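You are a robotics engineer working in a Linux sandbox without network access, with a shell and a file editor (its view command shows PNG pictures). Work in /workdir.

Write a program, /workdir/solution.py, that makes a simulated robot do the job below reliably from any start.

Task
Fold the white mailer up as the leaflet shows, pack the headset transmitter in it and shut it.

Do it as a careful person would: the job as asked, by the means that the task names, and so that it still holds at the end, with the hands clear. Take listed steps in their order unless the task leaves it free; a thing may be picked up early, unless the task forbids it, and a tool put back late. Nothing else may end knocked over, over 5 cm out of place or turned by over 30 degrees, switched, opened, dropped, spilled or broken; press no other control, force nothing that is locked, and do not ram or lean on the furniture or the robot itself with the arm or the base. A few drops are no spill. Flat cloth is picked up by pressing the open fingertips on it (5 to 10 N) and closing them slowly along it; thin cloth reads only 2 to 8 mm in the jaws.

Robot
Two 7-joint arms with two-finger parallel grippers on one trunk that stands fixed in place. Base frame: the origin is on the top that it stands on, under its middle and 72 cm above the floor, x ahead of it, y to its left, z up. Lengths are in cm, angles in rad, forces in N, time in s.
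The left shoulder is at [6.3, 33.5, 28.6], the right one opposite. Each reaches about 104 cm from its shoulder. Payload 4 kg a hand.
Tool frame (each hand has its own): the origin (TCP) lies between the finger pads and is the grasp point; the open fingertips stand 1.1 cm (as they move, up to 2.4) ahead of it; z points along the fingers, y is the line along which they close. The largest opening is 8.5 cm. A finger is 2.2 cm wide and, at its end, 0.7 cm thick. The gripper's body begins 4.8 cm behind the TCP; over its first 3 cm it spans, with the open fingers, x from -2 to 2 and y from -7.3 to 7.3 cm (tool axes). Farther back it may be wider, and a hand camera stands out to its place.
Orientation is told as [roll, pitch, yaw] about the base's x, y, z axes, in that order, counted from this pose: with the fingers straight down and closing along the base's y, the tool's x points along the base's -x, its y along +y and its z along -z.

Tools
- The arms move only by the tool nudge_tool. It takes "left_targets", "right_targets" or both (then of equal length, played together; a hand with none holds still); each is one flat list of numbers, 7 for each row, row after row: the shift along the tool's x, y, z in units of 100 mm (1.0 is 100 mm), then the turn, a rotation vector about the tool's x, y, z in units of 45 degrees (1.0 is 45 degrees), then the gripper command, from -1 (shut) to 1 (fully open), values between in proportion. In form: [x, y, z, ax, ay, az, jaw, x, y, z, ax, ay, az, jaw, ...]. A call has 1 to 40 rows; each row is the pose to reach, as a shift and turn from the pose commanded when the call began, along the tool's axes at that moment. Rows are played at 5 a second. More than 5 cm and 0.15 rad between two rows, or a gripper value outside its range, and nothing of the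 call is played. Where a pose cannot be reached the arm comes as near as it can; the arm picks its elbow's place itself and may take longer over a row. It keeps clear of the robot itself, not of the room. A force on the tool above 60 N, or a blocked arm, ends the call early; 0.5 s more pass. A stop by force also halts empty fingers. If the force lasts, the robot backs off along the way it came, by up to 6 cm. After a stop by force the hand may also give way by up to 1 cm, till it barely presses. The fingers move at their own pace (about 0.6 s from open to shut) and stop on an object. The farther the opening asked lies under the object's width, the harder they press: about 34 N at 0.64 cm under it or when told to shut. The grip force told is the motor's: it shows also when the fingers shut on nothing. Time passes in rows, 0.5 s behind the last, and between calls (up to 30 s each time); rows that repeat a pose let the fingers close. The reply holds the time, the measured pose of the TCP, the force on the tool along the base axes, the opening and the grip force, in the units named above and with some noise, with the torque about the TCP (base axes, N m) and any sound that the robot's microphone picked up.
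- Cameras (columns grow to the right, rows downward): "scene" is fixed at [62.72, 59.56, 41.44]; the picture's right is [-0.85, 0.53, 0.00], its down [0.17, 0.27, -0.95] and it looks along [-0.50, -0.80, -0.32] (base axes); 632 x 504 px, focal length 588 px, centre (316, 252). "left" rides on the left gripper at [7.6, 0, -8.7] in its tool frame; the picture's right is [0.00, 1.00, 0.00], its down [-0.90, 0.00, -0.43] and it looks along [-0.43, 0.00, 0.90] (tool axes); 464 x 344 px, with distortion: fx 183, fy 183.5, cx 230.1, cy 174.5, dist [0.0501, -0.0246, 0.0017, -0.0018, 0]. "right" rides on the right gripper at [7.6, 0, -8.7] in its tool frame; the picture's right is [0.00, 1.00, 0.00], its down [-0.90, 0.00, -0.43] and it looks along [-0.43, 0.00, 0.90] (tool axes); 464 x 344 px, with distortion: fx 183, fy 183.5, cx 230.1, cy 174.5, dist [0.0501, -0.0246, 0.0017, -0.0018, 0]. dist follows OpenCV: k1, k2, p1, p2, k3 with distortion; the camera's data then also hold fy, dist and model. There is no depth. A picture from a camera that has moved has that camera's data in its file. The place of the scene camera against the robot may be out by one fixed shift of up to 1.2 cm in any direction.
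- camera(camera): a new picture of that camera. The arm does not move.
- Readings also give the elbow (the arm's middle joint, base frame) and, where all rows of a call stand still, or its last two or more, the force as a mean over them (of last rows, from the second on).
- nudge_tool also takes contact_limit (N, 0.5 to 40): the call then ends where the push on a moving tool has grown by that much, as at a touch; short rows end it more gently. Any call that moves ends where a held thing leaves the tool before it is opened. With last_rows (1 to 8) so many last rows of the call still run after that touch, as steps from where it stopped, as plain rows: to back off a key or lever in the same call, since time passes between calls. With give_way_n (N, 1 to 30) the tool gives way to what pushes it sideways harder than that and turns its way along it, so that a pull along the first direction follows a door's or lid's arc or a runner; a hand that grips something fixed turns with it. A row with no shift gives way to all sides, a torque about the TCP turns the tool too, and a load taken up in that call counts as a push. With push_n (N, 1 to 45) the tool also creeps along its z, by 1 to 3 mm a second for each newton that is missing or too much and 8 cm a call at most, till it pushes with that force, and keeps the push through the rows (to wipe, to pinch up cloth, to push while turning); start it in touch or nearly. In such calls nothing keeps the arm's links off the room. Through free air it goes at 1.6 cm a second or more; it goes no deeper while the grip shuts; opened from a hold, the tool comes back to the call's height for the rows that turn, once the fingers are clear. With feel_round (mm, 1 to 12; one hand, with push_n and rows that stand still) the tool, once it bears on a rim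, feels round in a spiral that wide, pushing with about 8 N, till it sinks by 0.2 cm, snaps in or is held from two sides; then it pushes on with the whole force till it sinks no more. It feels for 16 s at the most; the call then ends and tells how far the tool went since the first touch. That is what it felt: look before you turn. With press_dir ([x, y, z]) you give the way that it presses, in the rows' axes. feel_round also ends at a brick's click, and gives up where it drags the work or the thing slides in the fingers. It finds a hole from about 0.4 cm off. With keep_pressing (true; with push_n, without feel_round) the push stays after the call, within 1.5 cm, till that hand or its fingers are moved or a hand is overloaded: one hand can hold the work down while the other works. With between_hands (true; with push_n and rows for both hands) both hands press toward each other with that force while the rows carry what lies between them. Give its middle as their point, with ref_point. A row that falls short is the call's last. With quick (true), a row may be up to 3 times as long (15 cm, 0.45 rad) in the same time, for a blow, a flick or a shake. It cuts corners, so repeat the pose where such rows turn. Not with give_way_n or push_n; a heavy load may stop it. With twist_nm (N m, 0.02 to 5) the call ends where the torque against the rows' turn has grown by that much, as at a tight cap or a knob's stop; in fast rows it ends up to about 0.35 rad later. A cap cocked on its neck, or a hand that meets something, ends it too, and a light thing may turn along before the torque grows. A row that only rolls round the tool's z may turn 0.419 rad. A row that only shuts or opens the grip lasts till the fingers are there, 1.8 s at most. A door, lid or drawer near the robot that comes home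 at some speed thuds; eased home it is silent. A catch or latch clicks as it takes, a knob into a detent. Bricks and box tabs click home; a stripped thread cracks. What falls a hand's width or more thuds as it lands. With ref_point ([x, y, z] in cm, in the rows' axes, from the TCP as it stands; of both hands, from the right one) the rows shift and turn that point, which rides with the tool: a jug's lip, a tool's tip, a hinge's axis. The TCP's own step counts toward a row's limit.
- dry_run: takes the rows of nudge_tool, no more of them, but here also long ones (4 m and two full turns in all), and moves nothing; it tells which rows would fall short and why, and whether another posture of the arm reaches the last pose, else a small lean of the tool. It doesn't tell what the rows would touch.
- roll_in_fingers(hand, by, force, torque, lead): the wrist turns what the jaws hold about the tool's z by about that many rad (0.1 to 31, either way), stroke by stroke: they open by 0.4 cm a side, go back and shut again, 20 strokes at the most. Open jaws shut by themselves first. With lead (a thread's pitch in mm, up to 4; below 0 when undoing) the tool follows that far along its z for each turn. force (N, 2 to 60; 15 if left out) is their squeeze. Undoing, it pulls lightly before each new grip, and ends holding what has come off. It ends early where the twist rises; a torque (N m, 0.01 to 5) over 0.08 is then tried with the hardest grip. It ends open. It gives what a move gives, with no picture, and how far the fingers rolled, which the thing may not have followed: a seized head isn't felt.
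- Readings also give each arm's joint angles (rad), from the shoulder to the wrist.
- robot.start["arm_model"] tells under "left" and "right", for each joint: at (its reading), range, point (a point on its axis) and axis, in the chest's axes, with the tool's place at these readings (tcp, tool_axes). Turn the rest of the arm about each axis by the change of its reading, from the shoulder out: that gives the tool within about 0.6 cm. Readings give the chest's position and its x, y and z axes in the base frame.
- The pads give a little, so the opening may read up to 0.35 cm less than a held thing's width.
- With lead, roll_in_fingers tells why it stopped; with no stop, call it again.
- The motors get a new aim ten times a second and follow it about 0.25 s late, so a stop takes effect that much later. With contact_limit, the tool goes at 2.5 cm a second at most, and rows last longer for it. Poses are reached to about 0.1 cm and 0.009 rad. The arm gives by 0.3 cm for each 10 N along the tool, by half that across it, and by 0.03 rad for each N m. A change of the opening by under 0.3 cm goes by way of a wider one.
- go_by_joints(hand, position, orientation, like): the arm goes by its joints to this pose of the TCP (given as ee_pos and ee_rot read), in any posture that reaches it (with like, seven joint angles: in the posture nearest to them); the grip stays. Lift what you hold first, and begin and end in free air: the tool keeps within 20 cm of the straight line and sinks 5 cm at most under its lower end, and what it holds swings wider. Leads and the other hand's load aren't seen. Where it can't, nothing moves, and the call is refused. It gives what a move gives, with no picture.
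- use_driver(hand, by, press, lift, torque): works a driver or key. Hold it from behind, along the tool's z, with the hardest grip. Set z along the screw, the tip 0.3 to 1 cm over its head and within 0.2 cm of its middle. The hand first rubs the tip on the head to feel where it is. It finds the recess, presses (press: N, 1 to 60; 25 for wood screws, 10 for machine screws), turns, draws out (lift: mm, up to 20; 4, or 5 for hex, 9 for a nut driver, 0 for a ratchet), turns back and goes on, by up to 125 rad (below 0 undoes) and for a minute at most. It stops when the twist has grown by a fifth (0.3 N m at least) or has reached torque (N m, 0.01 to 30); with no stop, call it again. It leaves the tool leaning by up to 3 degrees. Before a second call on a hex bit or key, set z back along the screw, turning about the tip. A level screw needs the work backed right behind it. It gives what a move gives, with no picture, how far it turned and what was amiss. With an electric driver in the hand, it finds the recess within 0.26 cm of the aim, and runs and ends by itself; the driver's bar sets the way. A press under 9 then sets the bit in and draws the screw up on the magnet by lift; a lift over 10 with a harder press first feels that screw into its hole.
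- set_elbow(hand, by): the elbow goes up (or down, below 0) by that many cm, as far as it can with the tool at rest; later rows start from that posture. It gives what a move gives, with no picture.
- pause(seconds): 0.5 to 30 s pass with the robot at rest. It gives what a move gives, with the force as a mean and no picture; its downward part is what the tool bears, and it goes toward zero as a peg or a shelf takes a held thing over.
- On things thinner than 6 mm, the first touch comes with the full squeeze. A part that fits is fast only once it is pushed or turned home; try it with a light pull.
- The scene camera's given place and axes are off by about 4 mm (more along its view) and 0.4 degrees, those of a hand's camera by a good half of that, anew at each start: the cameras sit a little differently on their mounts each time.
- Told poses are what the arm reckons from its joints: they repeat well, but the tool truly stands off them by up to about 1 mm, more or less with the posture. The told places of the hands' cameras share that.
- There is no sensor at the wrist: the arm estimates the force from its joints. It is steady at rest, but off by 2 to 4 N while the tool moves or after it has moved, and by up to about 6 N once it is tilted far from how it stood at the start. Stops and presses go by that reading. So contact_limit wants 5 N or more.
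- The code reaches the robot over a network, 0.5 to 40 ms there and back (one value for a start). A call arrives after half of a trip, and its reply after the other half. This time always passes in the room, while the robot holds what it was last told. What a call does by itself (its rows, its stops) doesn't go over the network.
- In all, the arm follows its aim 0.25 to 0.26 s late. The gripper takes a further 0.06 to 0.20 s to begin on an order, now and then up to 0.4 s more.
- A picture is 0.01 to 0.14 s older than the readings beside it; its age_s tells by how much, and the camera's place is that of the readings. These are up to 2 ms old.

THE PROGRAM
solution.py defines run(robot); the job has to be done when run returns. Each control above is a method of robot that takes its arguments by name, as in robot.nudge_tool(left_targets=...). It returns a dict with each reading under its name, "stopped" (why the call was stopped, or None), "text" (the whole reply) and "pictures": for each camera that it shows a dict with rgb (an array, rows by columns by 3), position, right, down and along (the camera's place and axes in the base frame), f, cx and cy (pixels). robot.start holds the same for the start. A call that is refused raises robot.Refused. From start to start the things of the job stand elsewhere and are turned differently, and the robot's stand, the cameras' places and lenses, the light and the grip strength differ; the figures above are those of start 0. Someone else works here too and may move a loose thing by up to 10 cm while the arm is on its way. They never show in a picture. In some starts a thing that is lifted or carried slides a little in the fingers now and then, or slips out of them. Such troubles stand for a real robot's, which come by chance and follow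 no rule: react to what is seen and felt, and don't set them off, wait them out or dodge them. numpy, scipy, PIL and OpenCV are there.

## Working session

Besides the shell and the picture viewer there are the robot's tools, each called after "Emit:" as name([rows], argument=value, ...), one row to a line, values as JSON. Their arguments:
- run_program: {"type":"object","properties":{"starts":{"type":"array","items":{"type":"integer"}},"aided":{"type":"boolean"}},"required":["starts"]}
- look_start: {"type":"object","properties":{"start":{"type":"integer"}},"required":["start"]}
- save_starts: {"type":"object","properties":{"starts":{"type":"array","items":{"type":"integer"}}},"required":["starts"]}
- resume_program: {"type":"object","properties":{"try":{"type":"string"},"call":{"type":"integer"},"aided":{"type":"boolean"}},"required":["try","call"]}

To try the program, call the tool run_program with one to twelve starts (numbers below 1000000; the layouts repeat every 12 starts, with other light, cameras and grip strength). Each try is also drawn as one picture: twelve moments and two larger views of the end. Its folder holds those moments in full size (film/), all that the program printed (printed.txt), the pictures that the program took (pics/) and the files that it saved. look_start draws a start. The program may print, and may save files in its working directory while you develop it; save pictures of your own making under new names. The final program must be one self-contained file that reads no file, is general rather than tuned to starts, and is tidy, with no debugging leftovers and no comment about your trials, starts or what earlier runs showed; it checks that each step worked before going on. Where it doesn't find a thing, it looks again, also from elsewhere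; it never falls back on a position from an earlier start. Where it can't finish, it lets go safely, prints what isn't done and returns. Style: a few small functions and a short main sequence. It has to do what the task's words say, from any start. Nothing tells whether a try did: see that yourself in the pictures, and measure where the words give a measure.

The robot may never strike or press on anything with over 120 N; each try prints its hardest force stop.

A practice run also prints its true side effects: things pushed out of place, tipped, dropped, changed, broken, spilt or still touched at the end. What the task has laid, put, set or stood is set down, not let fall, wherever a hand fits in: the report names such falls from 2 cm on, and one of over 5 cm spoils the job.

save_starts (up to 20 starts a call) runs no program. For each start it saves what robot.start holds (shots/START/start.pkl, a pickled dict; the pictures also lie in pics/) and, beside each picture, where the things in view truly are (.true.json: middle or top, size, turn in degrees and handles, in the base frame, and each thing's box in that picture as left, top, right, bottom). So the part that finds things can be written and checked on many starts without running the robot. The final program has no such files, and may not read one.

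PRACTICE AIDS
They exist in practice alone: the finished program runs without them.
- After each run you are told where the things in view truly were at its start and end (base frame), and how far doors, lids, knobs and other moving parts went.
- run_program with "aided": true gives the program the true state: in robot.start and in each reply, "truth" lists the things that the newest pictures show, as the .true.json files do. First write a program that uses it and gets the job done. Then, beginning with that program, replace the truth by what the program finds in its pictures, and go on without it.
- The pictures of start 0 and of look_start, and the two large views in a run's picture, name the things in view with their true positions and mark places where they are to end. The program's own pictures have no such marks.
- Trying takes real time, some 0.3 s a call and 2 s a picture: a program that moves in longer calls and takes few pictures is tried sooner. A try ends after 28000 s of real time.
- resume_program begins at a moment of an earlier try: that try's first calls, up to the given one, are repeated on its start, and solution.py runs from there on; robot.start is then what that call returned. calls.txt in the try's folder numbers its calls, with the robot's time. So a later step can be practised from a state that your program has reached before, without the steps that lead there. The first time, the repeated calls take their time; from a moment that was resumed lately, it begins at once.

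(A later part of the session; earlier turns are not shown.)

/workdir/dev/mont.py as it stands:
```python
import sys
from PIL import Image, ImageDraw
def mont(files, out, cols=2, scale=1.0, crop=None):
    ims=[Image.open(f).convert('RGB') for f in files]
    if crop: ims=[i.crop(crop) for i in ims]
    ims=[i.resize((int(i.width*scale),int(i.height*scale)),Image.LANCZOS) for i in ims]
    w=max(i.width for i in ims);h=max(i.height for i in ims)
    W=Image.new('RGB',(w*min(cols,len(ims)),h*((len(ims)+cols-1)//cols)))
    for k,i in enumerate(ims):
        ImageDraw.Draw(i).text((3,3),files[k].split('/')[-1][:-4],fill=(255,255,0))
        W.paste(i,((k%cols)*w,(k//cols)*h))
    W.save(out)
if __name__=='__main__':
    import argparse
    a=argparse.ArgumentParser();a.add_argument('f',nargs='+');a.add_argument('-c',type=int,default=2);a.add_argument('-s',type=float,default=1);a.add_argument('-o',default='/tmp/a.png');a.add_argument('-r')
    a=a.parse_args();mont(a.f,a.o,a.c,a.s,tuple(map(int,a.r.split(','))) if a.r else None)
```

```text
truly, parts that move: white mailer right front ear turns from 90 (shut) to 0 (open) degrees: -0 at the start, -46.8 to 169.3 on the way, 89.4 at the end; white mailer front wall turns from 90 (shut) to 0 (open) degrees: 0 at the start, 0 to 151.3 on the way, 88.9 at the end; white mailer right outer wall turns from 90 (shut) to 0 (open) degrees: -0 at the start, -0.1 to 90.7 on the way, 89.5 at the end; white mailer right wall top turns from 90 (shut) to 0 (open) degrees: 0 at the start, -0.7 to 98.8 on the way, 92.8 at the end; white mailer right inner wall turns from 90 (shut) to 0 (open) degrees: 0 at the start, 0 to 110.3 on the way, 86.4 at the end; white mailer left front ear turns from 90 (shut) to 0 (open) degrees: -0 at the start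, -46.8 to 164.1 on the way, 89.7 at the end; white mailer right back ear turns from 90 (shut) to 0 (open) degrees: 0 at the start, -43.5 to 162.8 on the way, 89.4 at the end; white mailer left outer wall turns from 90 (shut) to 0 (open) degrees: -0 at the start, -0 to 90.6 on the way, 89.5 at the end

start 75: the program ran to its end; ended at 552 s after 293 calls; force stops 0; side effects: none; picture: runs/038_start75/film.png
truly, at the start (base frame, cm): white mailer middle [16.2, -5.4, 0.2], turned 100.0 degrees; headset transmitter middle [20.7, -36.7, 1.2], turned -54.0 degrees; white mailer inside top [15.8, -5.5, 0.3], turned 100.0 degrees; white mailer left inner wall middle [19.0, -21.8, 0.2], turned to 0.0 degrees (shut 90.0, open 0.0); white mailer left wall top middle [18.6, -19.0, 0.2], turned to 0.0 degrees (shut 90.0, open 0.0); white mailer left front ear middle [25.5, -14.2, 0.2], turned to -0.0 degrees (shut 90.0, open 0.0); white mailer left outer wall middle [18.1, -16.1, 0.2], turned to -0.0 degrees (shut 90.0, open 0.0); white mailer front wall middle [23.8, -4.1, 0.2], turned to 0.0 degrees (shut 90.0, open 0.0); white mailer left back ear middle [10.4, -16.8, 0.2], turned to 0.0 degrees (shut 90.0, open 0.0); white mailer right front ear middle [22.0, 6.0, 0.2], turned to -0.0 degrees (shut 90.0, open 0.0)
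truly, at the end (base frame, cm): white mailer middle [24.1, 5.1, 0.2], turned 90.0 degrees; headset transmitter middle [24.2, 5.2, 1.5], turned 90.0 degrees; white mailer inside top [23.7, 5.1, 0.3], turned 90.0 degrees; white mailer lid middle [24.1, 5.1, 5.0], turned to 91.1 degrees (shut 90.0, open 0.0); white mailer back wall middle [18.9, 5.1, 2.7], turned to 91.5 degrees (shut 90.0, open 0.0); white mailer left wall top middle [24.2, -2.9, 5.3], turned to 87.3 degrees (shut 90.0, open 0.0); white mailer right wall top middle [24.1, 13.2, 5.2], turned to 92.9 degrees (shut 90.0, open 0.0); white mailer left lid wing middle [24.1, -2.1, 3.2], turned to 88.7 degrees (shut 90.0, open 0.0); white mailer right lid wing middle [24.1, 12.4, 3.2], turned to 89.9 degrees (shut 90.0, open 0.0); white mailer left inner wall middle [24.2, -2.5, 2.8], turned to 91.9 degrees (shut 90.0, open 0.0); white mailer tuck flap middle [29.1, 5.2, 2.6], turned to 88.4 degrees (shut 90.0, open 0.0); white mailer right inner wall middle [24.1, 12.8, 2.7], turned to 86.3 degrees (shut 90.0, open 0.0); white mailer front wall middle [29.4, 5.2, 2.7], turned to 89.0 degrees (shut 90.0, open 0.0); white mailer left outer wall middle [24.2, -3.2, 2.7], turned to 89.4 degrees (shut 90.0, open 0.0); white mailer right outer wall middle [24.1, 13.5, 2.7], turned to 89.5 degrees (shut 90.0, open 0.0); white mailer left front ear middle [27.2, -2.8, 2.6], turned to 89.5 degrees (shut 90.0, open 0.0)
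truly, parts that move: white mailer left inner wall turns from 90 (shut) to 0 (open) degrees: 0 at the start, 0 to 109 on the way, 91.9 at the end; white mailer left wall top turns from 90 (shut) to 0 (open) degrees: 0 at the start, 0 to 99.3 on the way, 87.3 at the end; white mailer left front ear turns from 90 (shut) to 0 (open) degrees: -0 at the start, -47.7 to 161.5 on the way, 89.5 at the end; white mailer left outer wall turns from 90 (shut) to 0 (open) degrees: -0 at the start, -0.1 to 90.6 on the way, 89.4 at the end; white mailer front wall turns from 90 (shut) to 0 (open) degrees: 0 at the start, 0 to 151.5 on the way, 89 at the end; white mailer left back ear turns from 90 (shut) to 0 (open) degrees: 0 at the start, -46.9 to 162.5 on the way, 89.5 at the end; white mailer right front ear turns from 90 (shut) to 0 (open) degrees: -0 at the start, -47.7 to 163.4 on the way, 89.4 at the end; white mailer right inner wall turns from 90 (shut) to 0 (open) degrees: 0 at the start, 0 to 108.8 on the way, 86.3 at the end

start 76: the program ran to its end; ended at 545 s after 286 calls; force stops 0; side effects: none; picture: runs/038_start76/film.png
truly, at the start (base frame, cm): white mailer middle [19.5, -6.4, 0.2], turned 114.0 degrees; headset transmitter middle [21.3, -31.1, 1.2], turned 177.0 degrees; white mailer inside top [19.1, -6.5, 0.3], turned 114.0 degrees; white mailer left inner wall middle [26.3, -21.5, 0.2], turned to 0.0 degrees (shut 90.0, open 0.0); white mailer left wall top middle [25.1, -18.9, 0.2], turned to 0.0 degrees (shut 90.0, open 0.0); white mailer left back ear middle [16.7, -18.9, 0.2], turned to 0.0 degrees (shut 90.0, open 0.0); white mailer left outer wall middle [23.9, -16.3, 0.2], turned to -0.0 degrees (shut 90.0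, open 0.0); white mailer left lid wing middle [9.0, -21.0, 0.2], turned to 0.0 degrees (shut 90.0, open 0.0); white mailer left front ear middle [30.7, -12.6, 0.2], turned to -0.0 degrees (shut 90.0, open 0.0); white mailer front wall middle [26.5, -3.2, 0.2], turned to 0.0 degrees (shut 90.0, open 0.0); white mailer back wall middle [12.3, -9.6, 0.2], turned to -0.0 degrees (shut 90.0, open 0.0); white mailer lid middle [5.4, -12.7, 0.2], turned to -0.0 degrees (shut 90.0, open 0.0)
truly, at the end (base frame, cm): white mailer lid middle [24.3, 5.1, 5.0], turned to 91.1 degrees (shut 90.0, open 0.0); white mailer back wall middle [19.2, 5.1, 2.7], turned to 91.5 degrees (shut 90.0, open 0.0); white mailer left wall top middle [24.3, -2.9, 5.3], turned to 86.8 degrees (shut 90.0, open 0.0); white mailer right wall top middle [24.4, 13.1, 5.2], turned to 92.7 degrees (shut 90.0, open 0.0); white mailer right lid wing middle [24.4, 12.3, 3.2], turned to 89.4 degrees (shut 90.0, open 0.0); white mailer left inner wall middle [24.3, -2.5, 2.8], turned to 92.4 degrees (shut 90.0, open 0.0); white mailer right inner wall middle [24.4, 12.8, 2.7], turned to 86.5 degrees (shut 90.0, open 0.0); white mailer front wall middle [29.7, 5.1, 2.7], turned to 88.9 degrees (shut 90.0, open 0.0); white mailer left outer wall middle [24.3, -3.2, 2.7], turned to 89.4 degrees (shut 90.0, open 0.0); white mailer right outer wall middle [24.4, 13.5, 2.7], turned to 89.5 degrees (shut 90.0, open 0.0); white mailer left front ear middle [27.4, -2.9, 2.6], turned to 89.5 degrees (shut 90.0, open 0.0); cap electrode middle [16.8, 41.8, 1.8], turned 90.0 degrees; cap electrode middle [16.8, 46.2, 1.8], turned 90.0 degrees; cap electrode middle [12.0, 41.8, 1.8], turned 90.0 degrees
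truly, parts that move: white mailer left inner wall turns from 90 (shut) to 0 (open) degrees: 0 at the start, 0 to 109 on the way, 92.4 at the end; white mailer left wall top turns from 90 (shut) to 0 (open) degrees: 0 at the start, 0 to 99.3 on the way, 86.8 at the end; white mailer left back ear turns from 90 (shut) to 0 (open) degrees: 0 at the start, -40.5 to 158.2 on the way, 89.4 at the end; white mailer left outer wall turns from 90 (shut) to 0 (open) degrees: -0 at the start, -0.1 to 90.5 on the way, 89.4 at the end; white mailer left lid wing turns from 90 (shut) to 0 (open) degrees: 0 at the start, 0 to 151.2 on the way, 88.7 at the end; white mailer left front ear turns from 90 (shut) to 0 (open) degrees: -0 at the start, -50.9 to 165 on the way, 89.5 at the end; white mailer front wall turns from 90 (shut) to 0 (open) degrees: 0 at the start, 0 to 152.4 on the way, 88.9 at the end; white mailer back wall turns from 90 (shut) to 0 (open) degrees: -0 at the start, -0 to 151.5 on the way, 91.5 at the end

start 77: the program ran to its end; ended at 540 s after 283 calls; force stops 0; side effects: none; picture: runs/038_start77/film.png
truly, at the start (base frame, cm): white mailer middle [17.4, -9.5, 0.2], turned 95.0 degrees; headset transmitter middle [16.7, -32.1, 1.2], turned -180.0 degrees; white mailer inside top [17.0, -9.5, 0.3], turned 95.0 degrees; white mailer left inner wall middle [19.0, -26.0, 0.2], turned to 0.0 degrees (shut 90.0, open 0.0); white mailer left wall top middle [18.7, -23.2, 0.2], turned to 0.0 degrees (shut 90.0, open 0.0); white mailer left front ear middle [26.0, -19.0, 0.2], turned to -0.0 degrees (shut 90.0, open 0.0); white mailer left outer wall middle [18.5, -20.4, 0.2], turned to -0.0 degrees (shut 90.0, open 0.0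); white mailer left back ear middle [10.8, -20.4, 0.2], turned to 0.0 degrees (shut 90.0, open 0.0); white mailer left lid wing middle [2.8, -20.0, 0.2], turned to 0.0 degrees (shut 90.0, open 0.0); white mailer front wall middle [25.1, -8.8, 0.2], turned to 0.0 degrees (shut 90.0, open 0.0); white mailer back wall middle [9.6, -10.2, 0.2], turned to -0.0 degrees (shut 90.0, open 0.0); white mailer right front ear middle [24.1, 1.4, 0.2], turned to -0.0 degrees (shut 90.0, open 0.0)
truly, at the end (base frame, cm): white mailer lid middle [24.4, 5.1, 5.0], turned to 91.1 degrees (shut 90.0, open 0.0); white mailer back wall middle [19.3, 5.1, 2.7], turned to 91.5 degrees (shut 90.0, open 0.0); white mailer left wall top middle [24.4, -3.0, 5.3], turned to 89.4 degrees (shut 90.0, open 0.0); white mailer right wall top middle [24.4, 13.1, 5.2], turned to 93.3 degrees (shut 90.0, open 0.0); white mailer left lid wing middle [24.4, -2.2, 3.2], turned to 88.8 degrees (shut 90.0, open 0.0); white mailer left inner wall middle [24.4, -2.6, 2.8], turned to 89.8 degrees (shut 90.0, open 0.0); white mailer right inner wall middle [24.4, 12.7, 2.7], turned to 85.9 degrees (shut 90.0, open 0.0); white mailer front wall middle [29.7, 5.1, 2.7], turned to 88.9 degrees (shut 90.0, open 0.0); white mailer left outer wall middle [24.4, -3.3, 2.7], turned to 89.4 degrees (shut 90.0, open 0.0); white mailer right outer wall middle [24.4, 13.4, 2.7], turned to 89.5 degrees (shut 90.0, open 0.0); cap electrode middle [16.8, 41.8, 1.8], turned 90.0 degrees; cap electrode middle [16.8, 46.2, 1.8], turned 90.0 degrees; cap electrode middle [12.0, 41.8, 1.8], turned 90.0 degrees; cap electrode middle [7.2, 41.8, 1.8], turned 90.0 degrees
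truly, parts that move: white mailer left inner wall turns from 90 (shut) to 0 (open) degrees: 0 at the start, 0 to 108.9 on the way, 89.8 at the end; white mailer left wall top turns from 90 (shut) to 0 (open) degrees: 0 at the start, 0 to 99.3 on the way, 89.4 at the end; white mailer left front ear turns from 90 (shut) to 0 (open) degrees: -0 at the start, -50.1 to 163.3 on the way, 89.4 at the end; white mailer left outer wall turns from 90 (shut) to 0 (open) degrees: -0 at the start, -0 to 90.6 on the way, 89.4 at the end; white mailer left back ear turns from 90 (shut) to 0 (open) degrees: 0 at the start, -47.4 to 160.8 on the way, 89.4 at the end; white mailer left lid wing turns from 90 (shut) to 0 (open) degrees: 0 at the start, 0 to 153.8 on the way, 88.8 at the end; white mailer front wall turns from 90 (shut) to 0 (open) degrees: 0 at the start, 0 to 152.2 on the way, 88.9 at the end; white mailer back wall turns from 90 (shut) to 0 (open) degrees: -0 at the start, -0 to 153.3 on the way, 91.5 at the end

start 78: the program ran to its end; ended at 551 s after 300 calls; force stops 0; side effects: none; picture: runs/038_start78/film.png
truly, at the start (base frame, cm): white mailer middle [13.2, 0.2, 0.2], turned 85.0 degrees; headset transmitter middle [17.8, -25.1, 1.2], turned 36.0 degrees; white mailer inside top [12.8, 0.2, 0.3], turned 85.0 degrees; white mailer front wall middle [21.0, -0.5, 0.2], turned to 0.0 degrees (shut 90.0, open 0.0); white mailer right front ear middle [21.8, 9.7, 0.2], turned to -0.0 degrees (shut 90.0, open 0.0); white mailer left front ear middle [19.9, -10.7, 0.2], turned to -0.0 degrees (shut 90.0, open 0.0); white mailer left inner wall middle [11.7, -16.3, 0.2], turned to 0.0 degrees (shut 90.0, open 0.0); white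 mailer left wall top middle [12.0, -13.5, 0.2], turned to 0.0 degrees (shut 90.0, open 0.0); white mailer left outer wall middle [12.2, -10.6, 0.2], turned to -0.0 degrees (shut 90.0, open 0.0); white mailer right outer wall middle [14.2, 11.1, 0.2], turned to -0.0 degrees (shut 90.0, open 0.0); white mailer right wall top middle [14.5, 13.9, 0.2], turned to 0.0 degrees (shut 90.0, open 0.0); white mailer right inner wall middle [14.8, 16.8, 0.2], turned to 0.0 degrees (shut 90.0, open 0.0); white mailer left back ear middle [4.6, -9.3, 0.2], turned to 0.0 degrees (shut 90.0, open 0.0); white mailer back wall middle [5.4, 0.9, 0.2], turned to -0.0 degrees (shut 90.0, open 0.0); white mailer right back ear middle [6.6, 11.1, 0.2], turned to 0.0 degrees (shut 90.0, open 0.0); white mailer left lid wing middle [-3.1, -7.3, 0.2], turned to 0.0 degrees (shut 90.0, open 0.0)
truly, at the end (base frame, cm): white mailer middle [24.1, 5.2, 0.2], turned 90.0 degrees; headset transmitter middle [24.2, 5.2, 1.5], turned 90.0 degrees; white mailer inside top [23.7, 5.2, 0.3], turned 90.0 degrees; white mailer lid middle [24.0, 5.2, 5.0], turned to 91.1 degrees (shut 90.0, open 0.0); white mailer back wall middle [18.9, 5.2, 2.7], turned to 91.5 degrees (shut 90.0, open 0.0); white mailer left wall top middle [24.0, -2.9, 5.3], turned to 86.9 degrees (shut 90.0, open 0.0); white mailer right wall top middle [24.1, 13.2, 5.2], turned to 92.6 degrees (shut 90.0, open 0.0); white mailer left lid wing middle [24.0, -2.1, 3.2], turned to 88.7 degrees (shut 90.0, open 0.0); white mailer left inner wall middle [24.0, -2.5, 2.8], turned to 92.3 degrees (shut 90.0, open 0.0); white mailer tuck flap middle [29.1, 5.1, 2.6], turned to 88.3 degrees (shut 90.0, open 0.0); white mailer right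 inner wall middle [24.1, 12.8, 2.7], turned to 86.6 degrees (shut 90.0, open 0.0); white mailer front wall middle [29.5, 5.1, 2.7], turned to 86.5 degrees (shut 90.0, open 0.0); white mailer left outer wall middle [24.0, -3.2, 2.7], turned to 89.4 degrees (shut 90.0, open 0.0); white mailer right outer wall middle [24.1, 13.5, 2.7], turned to 89.4 degrees (shut 90.0, open 0.0); white mailer left front ear middle [27.1, -2.9, 2.7], turned to 89.4 degrees (shut 90.0, open 0.0); white mailer right front ear middle [27.2, 13.2, 2.7], turned to 89.4 degrees (shut 90.0, open 0.0)
truly, parts that move: white mailer front wall turns from 90 (shut) to 0 (open) degrees: 0 at the start, 0 to 149.3 on the way, 86.5 at the end; white mailer right front ear turns from 90 (shut) to 0 (open) degrees: -0 at the start, -38.5 to 169.6 on the way, 89.4 at the end; white mailer left front ear turns from 90 (shut) to 0 (open) degrees: -0 at the start, -38.5 to 164.1 on the way, 89.4 at the end; white mailer left inner wall turns from 90 (shut) to 0 (open) degrees: 0 at the start, 0 to 108.9 on the way, 92.3 at the end; white mailer left wall top turns from 90 (shut) to 0 (open) degrees: 0 at the start, 0 to 99 on the way, 86.9 at the end; white mailer left outer wall turns from 90 (shut) to 0 (open) degrees: -0 at the start, -0 to 90.6 on the way, 89.4 at the end; white mailer right outer wall turns from 90 (shut) to 0 (open) degrees: -0 at the start, -0.1 to 90.6 on the way, 89.4 at the end; white mailer right wall top turns from 90 (shut) to 0 (open) degrees: 0 at the start, -0.7 to 98.2 on the way, 92.6 at the end

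start 79: the program ran to its end; ended at 535 s after 283 calls; force stops 0; side effects: none; picture: runs/038_start79/film.png
truly, at the start (base frame, cm): white mailer middle [16.4, -8.0, 0.2], turned 83.0 degrees; headset transmitter middle [-0.4, -22.9, 1.2], turned 37.0 degrees; white mailer inside top [16.0, -7.9, 0.3], turned 83.0 degrees; white mailer right front ear middle [25.3, 1.3, 0.2], turned to -0.0 degrees (shut 90.0, open 0.0); white mailer front wall middle [24.2, -8.9, 0.2], turned to 0.0 degrees (shut 90.0, open 0.0); white mailer right outer wall middle [17.7, 2.9, 0.2], turned to -0.0 degrees (shut 90.0, open 0.0); white mailer right wall top middle [18.0, 5.7, 0.2], turned to 0.0 degrees (shut 90.0, open 0.0); white mailer right inner wall middle [18.4, 8.5, 0.2], turned to 0.0 degrees (shut 90.0, open 0.0); white mailer left front ear middle [22.9, -19.1, 0.2], turned to -0.0 degrees (shut 90.0, open 0.0); white mailer left inner wall middle [14.5, -24.5, 0.2], turned to 0.0 degrees (shut 90.0, open 0.0); white mailer left wall top middle [14.8, -21.7, 0.2], turned to 0.0 degrees (shut 90.0, open 0.0); white mailer left outer wall middle [15.2, -18.8, 0.2], turned to -0.0 degrees (shut 90.0, open 0.0); white mailer right back ear middle [10.0, 3.1, 0.2], turned to 0.0 degrees (shut 90.0, open 0.0); white mailer back wall middle [8.7, -7.1, 0.2], turned to -0.0 degrees (shut 90.0, open 0.0); white mailer left back ear middle [7.6, -17.3, 0.2], turned to 0.0 degrees (shut 90.0, open 0.0); white mailer right lid wing middle [2.1, 2.8, 0.2], turned to 0.0 degrees (shut 90.0, open 0.0)
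truly, at the end (base frame, cm): white mailer middle [22.7, 5.2, 0.2], turned 90.0 degrees; white mailer inside top [22.3, 5.2, 0.3], turned 90.0 degrees; white mailer lid middle [22.7, 5.2, 5.0], turned to 91.1 degrees (shut 90.0, open 0.0); white mailer back wall middle [17.5, 5.2, 2.7], turned to 91.4 degrees (shut 90.0, open 0.0); white mailer right wall top middle [22.7, 13.3, 5.2], turned to 93.1 degrees (shut 90.0, open 0.0); white mailer left wall top middle [22.8, -2.8, 5.3], turned to 90.7 degrees (shut 90.0, open 0.0); white mailer right lid wing middle [22.7, 12.5, 3.2], turned to 88.7 degrees (shut 90.0, open 0.0); white mailer left lid wing middle [22.7, -2.0, 3.2], turned to 88.7 degrees (shut 90.0, open 0.0); white mailer left inner wall middle [22.8, -2.4, 2.7], turned to 88.5 degrees (shut 90.0, open 0.0); white mailer right inner wall middle [22.7, 12.9, 2.7], turned to 86.1 degrees (shut 90.0, open 0.0); white mailer tuck flap middle [27.7, 5.3, 2.6], turned to 88.3 degrees (shut 90.0, open 0.0); white mailer front wall middle [28.0, 5.3, 2.7], turned to 89.0 degrees (shut 90.0, open 0.0); white mailer right outer wall middle [22.7, 13.6, 2.7], turned to 89.5 degrees (shut 90.0, open 0.0); white mailer left outer wall middle [22.8, -3.1, 2.7], turned to 89.4 degrees (shut 90.0, open 0.0); white mailer right front ear middle [25.7, 13.3, 2.6], turned to 89.4 degrees (shut 90.0, open 0.0); white mailer left front ear middle [25.8, -2.8, 2.6], turned to 89.4 degrees (shut 90.0, open 0.0)
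truly, parts that move: white mailer right front ear turns from 90 (shut) to 0 (open) degrees: -0 at the start, -53.2 to 169.3 on the way, 89.4 at the end; white mailer front wall turns from 90 (shut) to 0 (open) degrees: 0 at the start, 0 to 153 on the way, 89 at the end; white mailer right outer wall turns from 90 (shut) to 0 (open) degrees: -0 at the start, -0 to 90.7 on the way, 89.5 at the end; white mailer right wall top turns from 90 (shut) to 0 (open) degrees: 0 at the start, -0.8 to 98.9 on the way, 93.1 at the end; white mailer right inner wall turns from 90 (shut) to 0 (open) degrees: 0 at the start, 0 to 111.3 on the way, 86.1 at the end; white mailer left front ear turns from 90 (shut) to 0 (open) degrees: -0 at the start, -53.2 to 164.1 on the way, 89.4 at the end; white mailer left inner wall turns from 90 (shut) to 0 (open) degrees: 0 at the start, 0 to 110.1 on the way, 88.5 at the end; white mailer left wall top turns from 90 (shut) to 0 (open) degrees: 0 at the start, 0 to 99 on the way, 90.7 at the end

start 80: the program ran to its end; ended at 544 s after 280 calls; force stops 0; side effects: none; picture: runs/038_start80/film.png
truly, at the start (base frame, cm): white mailer middle [18.9, 6.0, 0.2], turned 76.0 degrees; headset transmitter middle [16.9, -28.5, 1.2], turned -76.0 degrees; white mailer inside top [18.5, 6.1, 0.3], turned 76.0 degrees; white mailer right front ear middle [28.9, 14.0, 0.2], turned to -0.0 degrees (shut 90.0, open 0.0); white mailer front wall middle [26.4, 4.1, 0.2], turned to 0.0 degrees (shut 90.0, open 0.0); white mailer right wall top middle [22.3, 19.4, 0.2], turned to 0.0 degrees (shut 90.0, open 0.0); white mailer right inner wall middle [23.0, 22.1, 0.2], turned to 0.0 degrees (shut 90.0, open 0.0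); white mailer right outer wall middle [21.6, 16.6, 0.2], turned to -0.0 degrees (shut 90.0, open 0.0); white mailer left front ear middle [23.8, -5.8, 0.2], turned to -0.0 degrees (shut 90.0, open 0.0); white mailer right back ear middle [14.0, 17.8, 0.2], turned to 0.0 degrees (shut 90.0, open 0.0); white mailer left inner wall middle [14.8, -10.1, 0.2], turned to 0.0 degrees (shut 90.0, open 0.0); white mailer left wall top middle [15.5, -7.3, 0.2], turned to 0.0 degrees (shut 90.0, open 0.0); white mailer left outer wall middle [16.2, -4.6, 0.2], turned to -0.0 degrees (shut 90.0, open 0.0); white mailer back wall middle [11.3, 7.9, 0.2], turned to -0.0 degrees (shut 90.0, open 0.0)
truly, at the end (base frame, cm): white mailer middle [23.7, 5.2, 0.2], turned 91.0 degrees; white mailer inside top [23.3, 5.1, 0.3], turned 91.0 degrees; white mailer lid middle [23.7, 5.2, 5.0], turned to 91.1 degrees (shut 90.0, open 0.0); white mailer back wall middle [18.5, 5.1, 2.7], turned to 91.5 degrees (shut 90.0, open 0.0); white mailer right wall top middle [23.6, 13.2, 5.2], turned to 93.2 degrees (shut 90.0, open 0.0); white mailer left wall top middle [23.9, -2.9, 5.3], turned to 89.3 degrees (shut 90.0, open 0.0); white mailer right lid wing middle [23.6, 12.4, 3.2], turned to 88.7 degrees (shut 90.0, open 0.0); white mailer left lid wing middle [23.8, -2.1, 3.2], turned to 88.7 degrees (shut 90.0, open 0.0); white mailer right inner wall middle [23.6, 12.8, 2.7], turned to 86.0 degrees (shut 90.0, open 0.0); white mailer left inner wall middle [23.8, -2.5, 2.8], turned to 89.9 degrees (shut 90.0, open 0.0); white mailer front wall middle [29.0, 5.2, 2.7], turned to 88.9 degrees (shut 90.0, open 0.0); white mailer right outer wall middle [23.6, 13.5, 2.7], turned to 89.5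 degrees (shut 90.0, open 0.0); white mailer left outer wall middle [23.9, -3.2, 2.7], turned to 89.5 degrees (shut 90.0, open 0.0); white mailer right front ear middle [26.6, 13.2, 2.6], turned to 89.4 degrees (shut 90.0, open 0.0); white mailer left front ear middle [26.9, -2.8, 2.6], turned to 89.9 degrees (shut 90.0, open 0.0); cap electrode middle [16.8, 46.8, 1.8], turned 90.0 degrees
truly, parts that move: white mailer right front ear turns from 90 (shut) to 0 (open) degrees: -0 at the start, -47 to 168 on the way, 89.4 at the end; white mailer front wall turns from 90 (shut) to 0 (open) degrees: 0 at the start, 0 to 151.3 on the way, 88.9 at the end; white mailer right wall top turns from 90 (shut) to 0 (open) degrees: 0 at the start, -0.7 to 99 on the way, 93.2 at the end; white mailer right inner wall turns from 90 (shut) to 0 (open) degrees: 0 at the start, 0 to 111.3 on the way, 86 at the end; white mailer right outer wall turns from 90 (shut) to 0 (open) degrees: -0 at the start, -0 to 90.7 on the way, 89.5 at the end; white mailer left front ear turns from 90 (shut) to 0 (open) degrees: -0 at the start, -47 to 162.4 on the way, 89.9 at the end; white mailer right back ear turns from 90 (shut) to 0 (open) degrees: 0 at the start, -46.2 to 164 on the way, 89.4 at the end; white mailer left inner wall turns from 90 (shut) to 0 (open) degrees: 0 at the start, 0 to 109.6 on the way, 89.9 at the end

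start 81: the program ran to its end; ended at 530 s after 279 calls; force stops 0; side effects: none; picture: runs/038_start81/film.png
truly, at the start (base frame, cm): white mailer middle [21.0, -10.4, 0.2], turned 100.0 degrees; headset transmitter middle [17.7, -35.4, 1.2], turned -111.0 degrees; white mailer inside top [20.6, -10.5, 0.3], turned 100.0 degrees; white mailer left inner wall middle [24.0, -26.7, 0.2], turned to 0.0 degrees (shut 90.0, open 0.0); white mailer left wall top middle [23.5, -24.0, 0.2], turned to 0.0 degrees (shut 90.0, open 0.0); white mailer left outer wall middle [23.0, -21.1, 0.2], turned to -0.0 degrees (shut 90.0, open 0.0); white mailer left front ear middle [30.4, -19.1, 0.2], turned to -0.0 degrees (shut 90.0, open 0.0); white mailer left back ear middle [15.3, -21.9, 0.2], turned to 0.0 degrees (shut 90.0, open 0.0); white mailer left lid wing middle [7.4, -22.1, 0.2], turned to 0.0 degrees (shut 90.0, open 0.0); white mailer front wall middle [28.7, -9.0, 0.2], turned to 0.0 degrees (shut 90.0, open 0.0); white mailer back wall middle [13.3, -11.8, 0.2], turned to -0.0 degrees (shut 90.0, open 0.0); white mailer right front ear middle [26.7, 1.1, 0.2], turned to -0.0 degrees (shut 90.0, open 0.0); white mailer lid middle [5.8, -13.2, 0.2], turned to -0.0 degrees (shut 90.0, open 0.0)
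truly, at the end (base frame, cm): white mailer middle [24.7, 5.0, 0.2], turned 90.0 degrees; white mailer lid middle [24.6, 5.0, 5.0], turned to 91.1 degrees (shut 90.0, open 0.0); white mailer back wall middle [19.5, 5.0, 2.7], turned to 91.5 degrees (shut 90.0, open 0.0); white mailer left wall top middle [24.7, -3.0, 5.3], turned to 86.9 degrees (shut 90.0, open 0.0); white mailer right wall top middle [24.6, 13.0, 5.2], turned to 92.1 degrees (shut 90.0, open 0.0); white mailer left lid wing middle [24.7, -2.2, 3.2], turned to 88.7 degrees (shut 90.0, open 0.0); white mailer right lid wing middle [24.6, 12.3, 3.2], turned to 88.7 degrees (shut 90.0, open 0.0); white mailer left inner wall middle [24.7, -2.6, 2.8], turned to 92.3 degrees (shut 90.0, open 0.0); white mailer tuck flap middle [29.6, 5.1, 2.6], turned to 88.4 degrees (shut 90.0, open 0.0); white mailer right inner wall middle [24.6, 12.7, 2.7], turned to 87.1 degrees (shut 90.0, open 0.0); white mailer front wall middle [29.9, 5.1, 2.7], turned to 88.9 degrees (shut 90.0, open 0.0); white mailer left outer wall middle [24.7, -3.3, 2.7], turned to 89.4 degrees (shut 90.0, open 0.0); white mailer right outer wall middle [24.6, 13.4, 2.7], turned to 89.4 degrees (shut 90.0, open 0.0); white mailer left front ear middle [27.7, -3.0, 2.6], turned to 89.5 degrees (shut 90.0, open 0.0)
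truly, parts that move: white mailer left inner wall turns from 90 (shut) to 0 (open) degrees: 0 at the start, 0 to 110.8 on the way, 92.3 at the end; white mailer left wall top turns from 90 (shut) to 0 (open) degrees: 0 at the start, 0 to 98.8 on the way, 86.9 at the end; white mailer left outer wall turns from 90 (shut) to 0 (open) degrees: -0 at the start, -0 to 90.6 on the way, 89.4 at the end; white mailer left front ear turns from 90 (shut) to 0 (open) degrees: -0 at the start, -50.1 to 165.5 on the way, 89.5 at the end; white mailer left back ear turns from 90 (shut) to 0 (open) degrees: 0 at the start, -50 to 158.9 on the way, 89.5 at the end; white mailer left lid wing turns from 90 (shut) to 0 (open) degrees: 0 at the start, 0 to 150.7 on the way, 88.7 at the end; white mailer front wall turns from 90 (shut) to 0 (open) degrees: 0 at the start, 0 to 152.1 on the way, 88.9 at the end; white mailer back wall turns from 90 (shut) to 0 (open) degrees: -0 at the start, -0 to 154.1 on the way, 91.5 at the end

start 82: the program ran to its end; ended at 533 s after 283 calls; force stops 0; side effects: none; picture: runs/038_start82/film.png
truly, at the start (base frame, cm): white mailer middle [16.1, -0.3, 0.2], turned 84.0 degrees; headset transmitter middle [26.2, -27.1, 1.2], turned 91.0 degrees; white mailer inside top [15.7, -0.3, 0.3], turned 84.0 degrees; white mailer left front ear middle [22.7, -11.3, 0.2], turned to -0.0 degrees (shut 90.0, open 0.0); white mailer left inner wall middle [14.4, -16.9, 0.2], turned to 0.0 degrees (shut 90.0, open 0.0); white mailer left wall top middle [14.7, -14.0, 0.2], turned to 0.0 degrees (shut 90.0, open 0.0); white mailer left outer wall middle [15.0, -11.2, 0.2], turned to -0.0 degrees (shut 90.0, open 0.0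); white mailer front wall middle [23.8, -1.1, 0.2], turned to 0.0 degrees (shut 90.0, open 0.0); white mailer right front ear middle [24.8, 9.1, 0.2], turned to -0.0 degrees (shut 90.0, open 0.0)
truly, at the end (base frame, cm): white mailer lid middle [24.3, 5.0, 5.0], turned to 91.1 degrees (shut 90.0, open 0.0); white mailer back wall middle [19.1, 4.9, 2.7], turned to 91.5 degrees (shut 90.0, open 0.0); white mailer right wall top middle [24.2, 13.0, 5.2], turned to 92.6 degrees (shut 90.0, open 0.0); white mailer left wall top middle [24.4, -3.0, 5.3], turned to 89.2 degrees (shut 90.0, open 0.0); white mailer left lid wing middle [24.4, -2.2, 3.2], turned to 88.7 degrees (shut 90.0, open 0.0); white mailer right inner wall middle [24.2, 12.6, 2.7], turned to 86.6 degrees (shut 90.0, open 0.0); white mailer left inner wall middle [24.4, -2.6, 2.8], turned to 90.0 degrees (shut 90.0, open 0.0); white mailer front wall middle [29.6, 5.0, 2.7], turned to 88.9 degrees (shut 90.0, open 0.0); white mailer right outer wall middle [24.2, 13.3, 2.7], turned to 89.5 degrees (shut 90.0, open 0.0); white mailer left outer wall middle [24.4, -3.4, 2.7], turned to 89.4 degrees (shut 90.0, open 0.0)
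truly, parts that move: white mailer left front ear turns from 90 (shut) to 0 (open) degrees: -0 at the start, -51.5 to 165.3 on the way, 89.4 at the end; white mailer left inner wall turns from 90 (shut) to 0 (open) degrees: 0 at the start, 0 to 109.3 on the way, 90 at the end; white mailer left wall top turns from 90 (shut) to 0 (open) degrees: 0 at the start, 0 to 99.2 on the way, 89.2 at the end; white mailer left outer wall turns from 90 (shut) to 0 (open) degrees: -0 at the start, -0 to 90.6 on the way, 89.4 at the end; white mailer front wall turns from 90 (shut) to 0 (open) degrees: 0 at the start, 0 to 152.5 on the way, 88.9 at the end; white mailer right front ear turns from 90 (shut) to 0 (open) degrees: -0 at the start, -51.5 to 169 on the way, 89.4 at the end; white mailer right inner wall turns from 90 (shut) to 0 (open) degrees: 0 at the start, 0 to 109.5 on the way, 86.6 at the end; white mailer right wall top turns from 90 (shut) to 0 (open) degrees: 0 at the start, -0.8 to 99 on the way, 92.6 at the end

start 91: the program ran to its end; ended at 535 s after 316 calls; force stops 0; side effects: none; picture: runs/038_start91/film.png
truly, at the start (base frame, cm): white mailer middle [16.4, -8.0, 0.2], turned 83.0 degrees; white mailer inside top [16.0, -7.9, 0.3], turned 83.0 degrees; white mailer left front ear middle [22.9, -19.1, 0.2], turned to -0.0 degrees (shut 90.0, open 0.0); white mailer left inner wall middle [14.5, -24.5, 0.2], turned to 0.0 degrees (shut 90.0, open 0.0); white mailer left wall top middle [14.8, -21.7, 0.2], turned to 0.0 degrees (shut 90.0, open 0.0); white mailer left outer wall middle [15.2, -18.8, 0.2], turned to -0.0 degrees (shut 90.0, open 0.0); white mailer front wall middle [24.2, -8.9, 0.2], turned to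 0.0 degrees (shut 90.0, open 0.0); white mailer left back ear middle [7.6, -17.3, 0.2], turned to 0.0 degrees (shut 90.0, open 0.0); white mailer right front ear middle [25.3, 1.3, 0.2], turned to -0.0 degrees (shut 90.0, open 0.0); white mailer back wall middle [8.7, -7.1, 0.2], turned to -0.0 degrees (shut 90.0, open 0.0)
truly, at the end (base frame, cm): white mailer middle [23.9, 5.0, 0.2], turned 90.0 degrees; headset transmitter middle [25.3, -10.5, 1.2], turned 104.0 degrees; white mailer inside top [23.5, 5.0, 0.3], turned 90.0 degrees; white mailer left lid wing middle [17.8, -2.3, 10.7], turned to 86.0 degrees (shut 90.0, open 0.0); white mailer tuck flap middle [15.3, 5.0, 16.3], turned to 60.3 degrees (shut 90.0, open 0.0); white mailer left wall top middle [23.9, -3.0, 5.3], turned to 90.4 degrees (shut 90.0, open 0.0); white mailer lid middle [16.2, 5.0, 9.9], turned to -20.8 degrees (shut 90.0, open 0.0); white mailer left front ear middle [26.9, -3.0, 2.6], turned to 89.4 degrees (shut 90.0, open 0.0); white mailer left outer wall middle [23.9, -3.3, 2.7], turned to 89.4 degrees (shut 90.0, open 0.0); white mailer left inner wall middle [23.9, -2.6, 2.7], turned to 88.8 degrees (shut 90.0, open 0.0); white mailer right wall top middle [24.0, 13.0, 5.2], turned to 93.0 degrees (shut 90.0, open 0.0); white mailer right outer wall middle [24.0, 13.4, 2.7], turned to 89.4 degrees (shut 90.0, open 0.0); white mailer right lid wing middle [17.8, 12.3, 10.7], turned to 89.2 degrees (shut 90.0, open 0.0); white mailer right inner wall middle [24.0, 12.7, 2.7], turned to 86.2 degrees (shut 90.0, open 0.0); white mailer front wall middle [29.2, 5.0, 2.7], turned to 89.8 degrees (shut 90.0, open 0.0); white mailer back wall middle [18.5, 5.0, 2.7], turned to 85.9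 degrees (shut 90.0, open 0.0)
truly, parts that move: white mailer left front ear turns from 90 (shut) to 0 (open) degrees: -0 at the start, -50.3 to 166.7 on the way, 89.4 at the end; white mailer left inner wall turns from 90 (shut) to 0 (open) degrees: 0 at the start, -0.1 to 109 on the way, 88.8 at the end; white mailer left wall top turns from 90 (shut) to 0 (open) degrees: 0 at the start, -0.1 to 99.1 on the way, 90.4 at the end; white mailer left outer wall turns from 90 (shut) to 0 (open) degrees: -0 at the start, -0 to 90.6 on the way, 89.4 at the end; white mailer front wall turns from 90 (shut) to 0 (open) degrees: 0 at the start, 0 to 152.2 on the way, 89.8 at the end; white mailer left back ear turns from 90 (shut) to 0 (open) degrees: 0 at the start, -45.9 to 158.8 on the way, 89.4 at the end; white mailer right front ear turns from 90 (shut) to 0 (open) degrees: -0 at the start, -50.3 to 167.8 on the way, 89.4 at the end; white mailer back wall turns from 90 (shut) to 0 (open) degrees: -0 at the start, -0 to 153 on the way, 85.9 at the end
Could not pack the transmitter: stopped in row 18 (right hand): the held thing left the tool; the commanded pose is now the measured one
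Could not pack the transmitter: the transmitter was not found
Could not pack the transmitter: the transmitter was not found
Could not pack the transmitter: the transmitter was not found
Could not pack the transmitter: the transmitter was not found
GAVE UP
```

```bash
cd /workdir; sed -n '/mark 10/,$p' runs/038_start91/log.txt | head -24 | cut -c1-150; grep -E "overfold|square_wall|fold_ear" runs/038_start78/log.txt runs/038_start77/log.txt | cut -c1-130; sed -n '/mark 3/,/mark 4/p' runs/038_start78/log.txt | cut -c1-130; F=$(ls runs/038_start91/pics/*_right.png | tail -4); python3 dev/mont.py $F -c 2 -s 1.4
```

```text
=== mark 10 pack the transmitter call 219 t 429.9 shift [-0.12  0.13  0.3 ] 20:32:19
[221] see BOX 23.99 4.95 0.1 q=0.86  E [  9. -16.] | 
   shows PACKED False
[224] see TRANSMITTER -0.31 -22.95 36.1 q=0.91  E [ 12. -25.] | 
[226] see TRANSMITTER -0.30 -22.95 36.3 q=0.86  E [ 10. -16.] | 
[228] see TRANSMITTER -0.17 -23.01 36.3 q=0.82  E [13. -6.] | 
[239] see TRANSMITTER 21.90 -12.51 0.7 q=0.97  E [  8. -23.] | 
[241] see TRANSMITTER 21.94 -12.57 0.1 q=0.98  E [ 14. -16.] | 
   ! stop stopped in row 18 (right hand): the held thing left the tool; the commanded pose is now the measured one
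PRINT Could not pack the transmitter: stopped in row 18 (right hand): the held thing left the tool; the commanded pose is now the measured one
[254] see BOX 23.97 4.95 0.0 q=0.80  E [ 12. -17.] | 
   shows PACKED False
[257] see TRANSMITTER 25.34 -10.41 -74.9 q=0.66  E [ 14. -27.] | 
[259] see TRANSMITTER -3.13 -0.04 65.8 q=0.53  E [ 16. -23.] | 
[261] see TRANSMITTER -3.94 0.83 64.6 q=0.57  E [ 14. -26.] | 
PRINT Could not pack the transmitter: the transmitter was not found
[270] see BOX 24.00 4.91 -0.1 q=0.81  E [ 12. -17.] | 
   shows PACKED False
[273] see TRANSMITTER 25.26 -10.45 -76.0 q=0.66  E [ 14. -28.] | 
[275] see TRANSMITTER -3.29 0.01 63.5 q=0.54  E [ 16. -23.] | 
[277] see TRANSMITTER -3.85 0.64 66.5 q=0.56  E [ 14. -26.] | 
PRINT Could not pack the transmitter: the transmitter was not found
[286] see BOX 23.99 4.95 -0.0 q=0.81  E [ 12. -17.] | 
   shows PACKED False
runs/038_start78/log.txt:[58] overfold:402 l lag[ 0.33 -0.07  0.98] F20 g0.00 q4=1.82 | 
runs/038_start78/log.txt:[76] overfold:402 r lag[-0.48  0.1   1.2 ] F24 g0.00 q4=1.64 | 
runs/038_start78/log.txt:[103] square_wall:466 r lag[0.02 0.13 0.33] F9 g0.00 q4=1.72 | 
runs/038_start77/log.txt:[64] overfold:402 l lag[ 0.37 -0.01  1.01] F22 g0.00 q4=1.85 | 
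runs/038_start77/log.txt:[76] overfold:402 r lag[-0.45  0.16  1.22] F26 g0.00 q4=1.63 | 
runs/038_start77/log.txt:[103] square_wall:466 r lag[0.17 0.06 0.36] F8 g0.00 q4=1.74 | 
=== mark 3 raise the front wall call 52 t 97.2 shift [ 0.15  0.04 -0.2 ] 20:19:12
[54] see FLAPS 30.23 12.45 -0.6 q=0.76  E [ 22. -15.] | 
[56] press:185 r lag[0.03 0.07 0.8 ] F16 g8.57 q4=1.73 | 
[58] overfold:402 l lag[ 0.33 -0.07  0.98] F20 g0.00 q4=1.82 | 
[59] pause | 
   done | 
=== mark 4 raise the back wall call 63 t 124.7 shift [ 0.15  0.04 -0.2 ] 20:20:27
```

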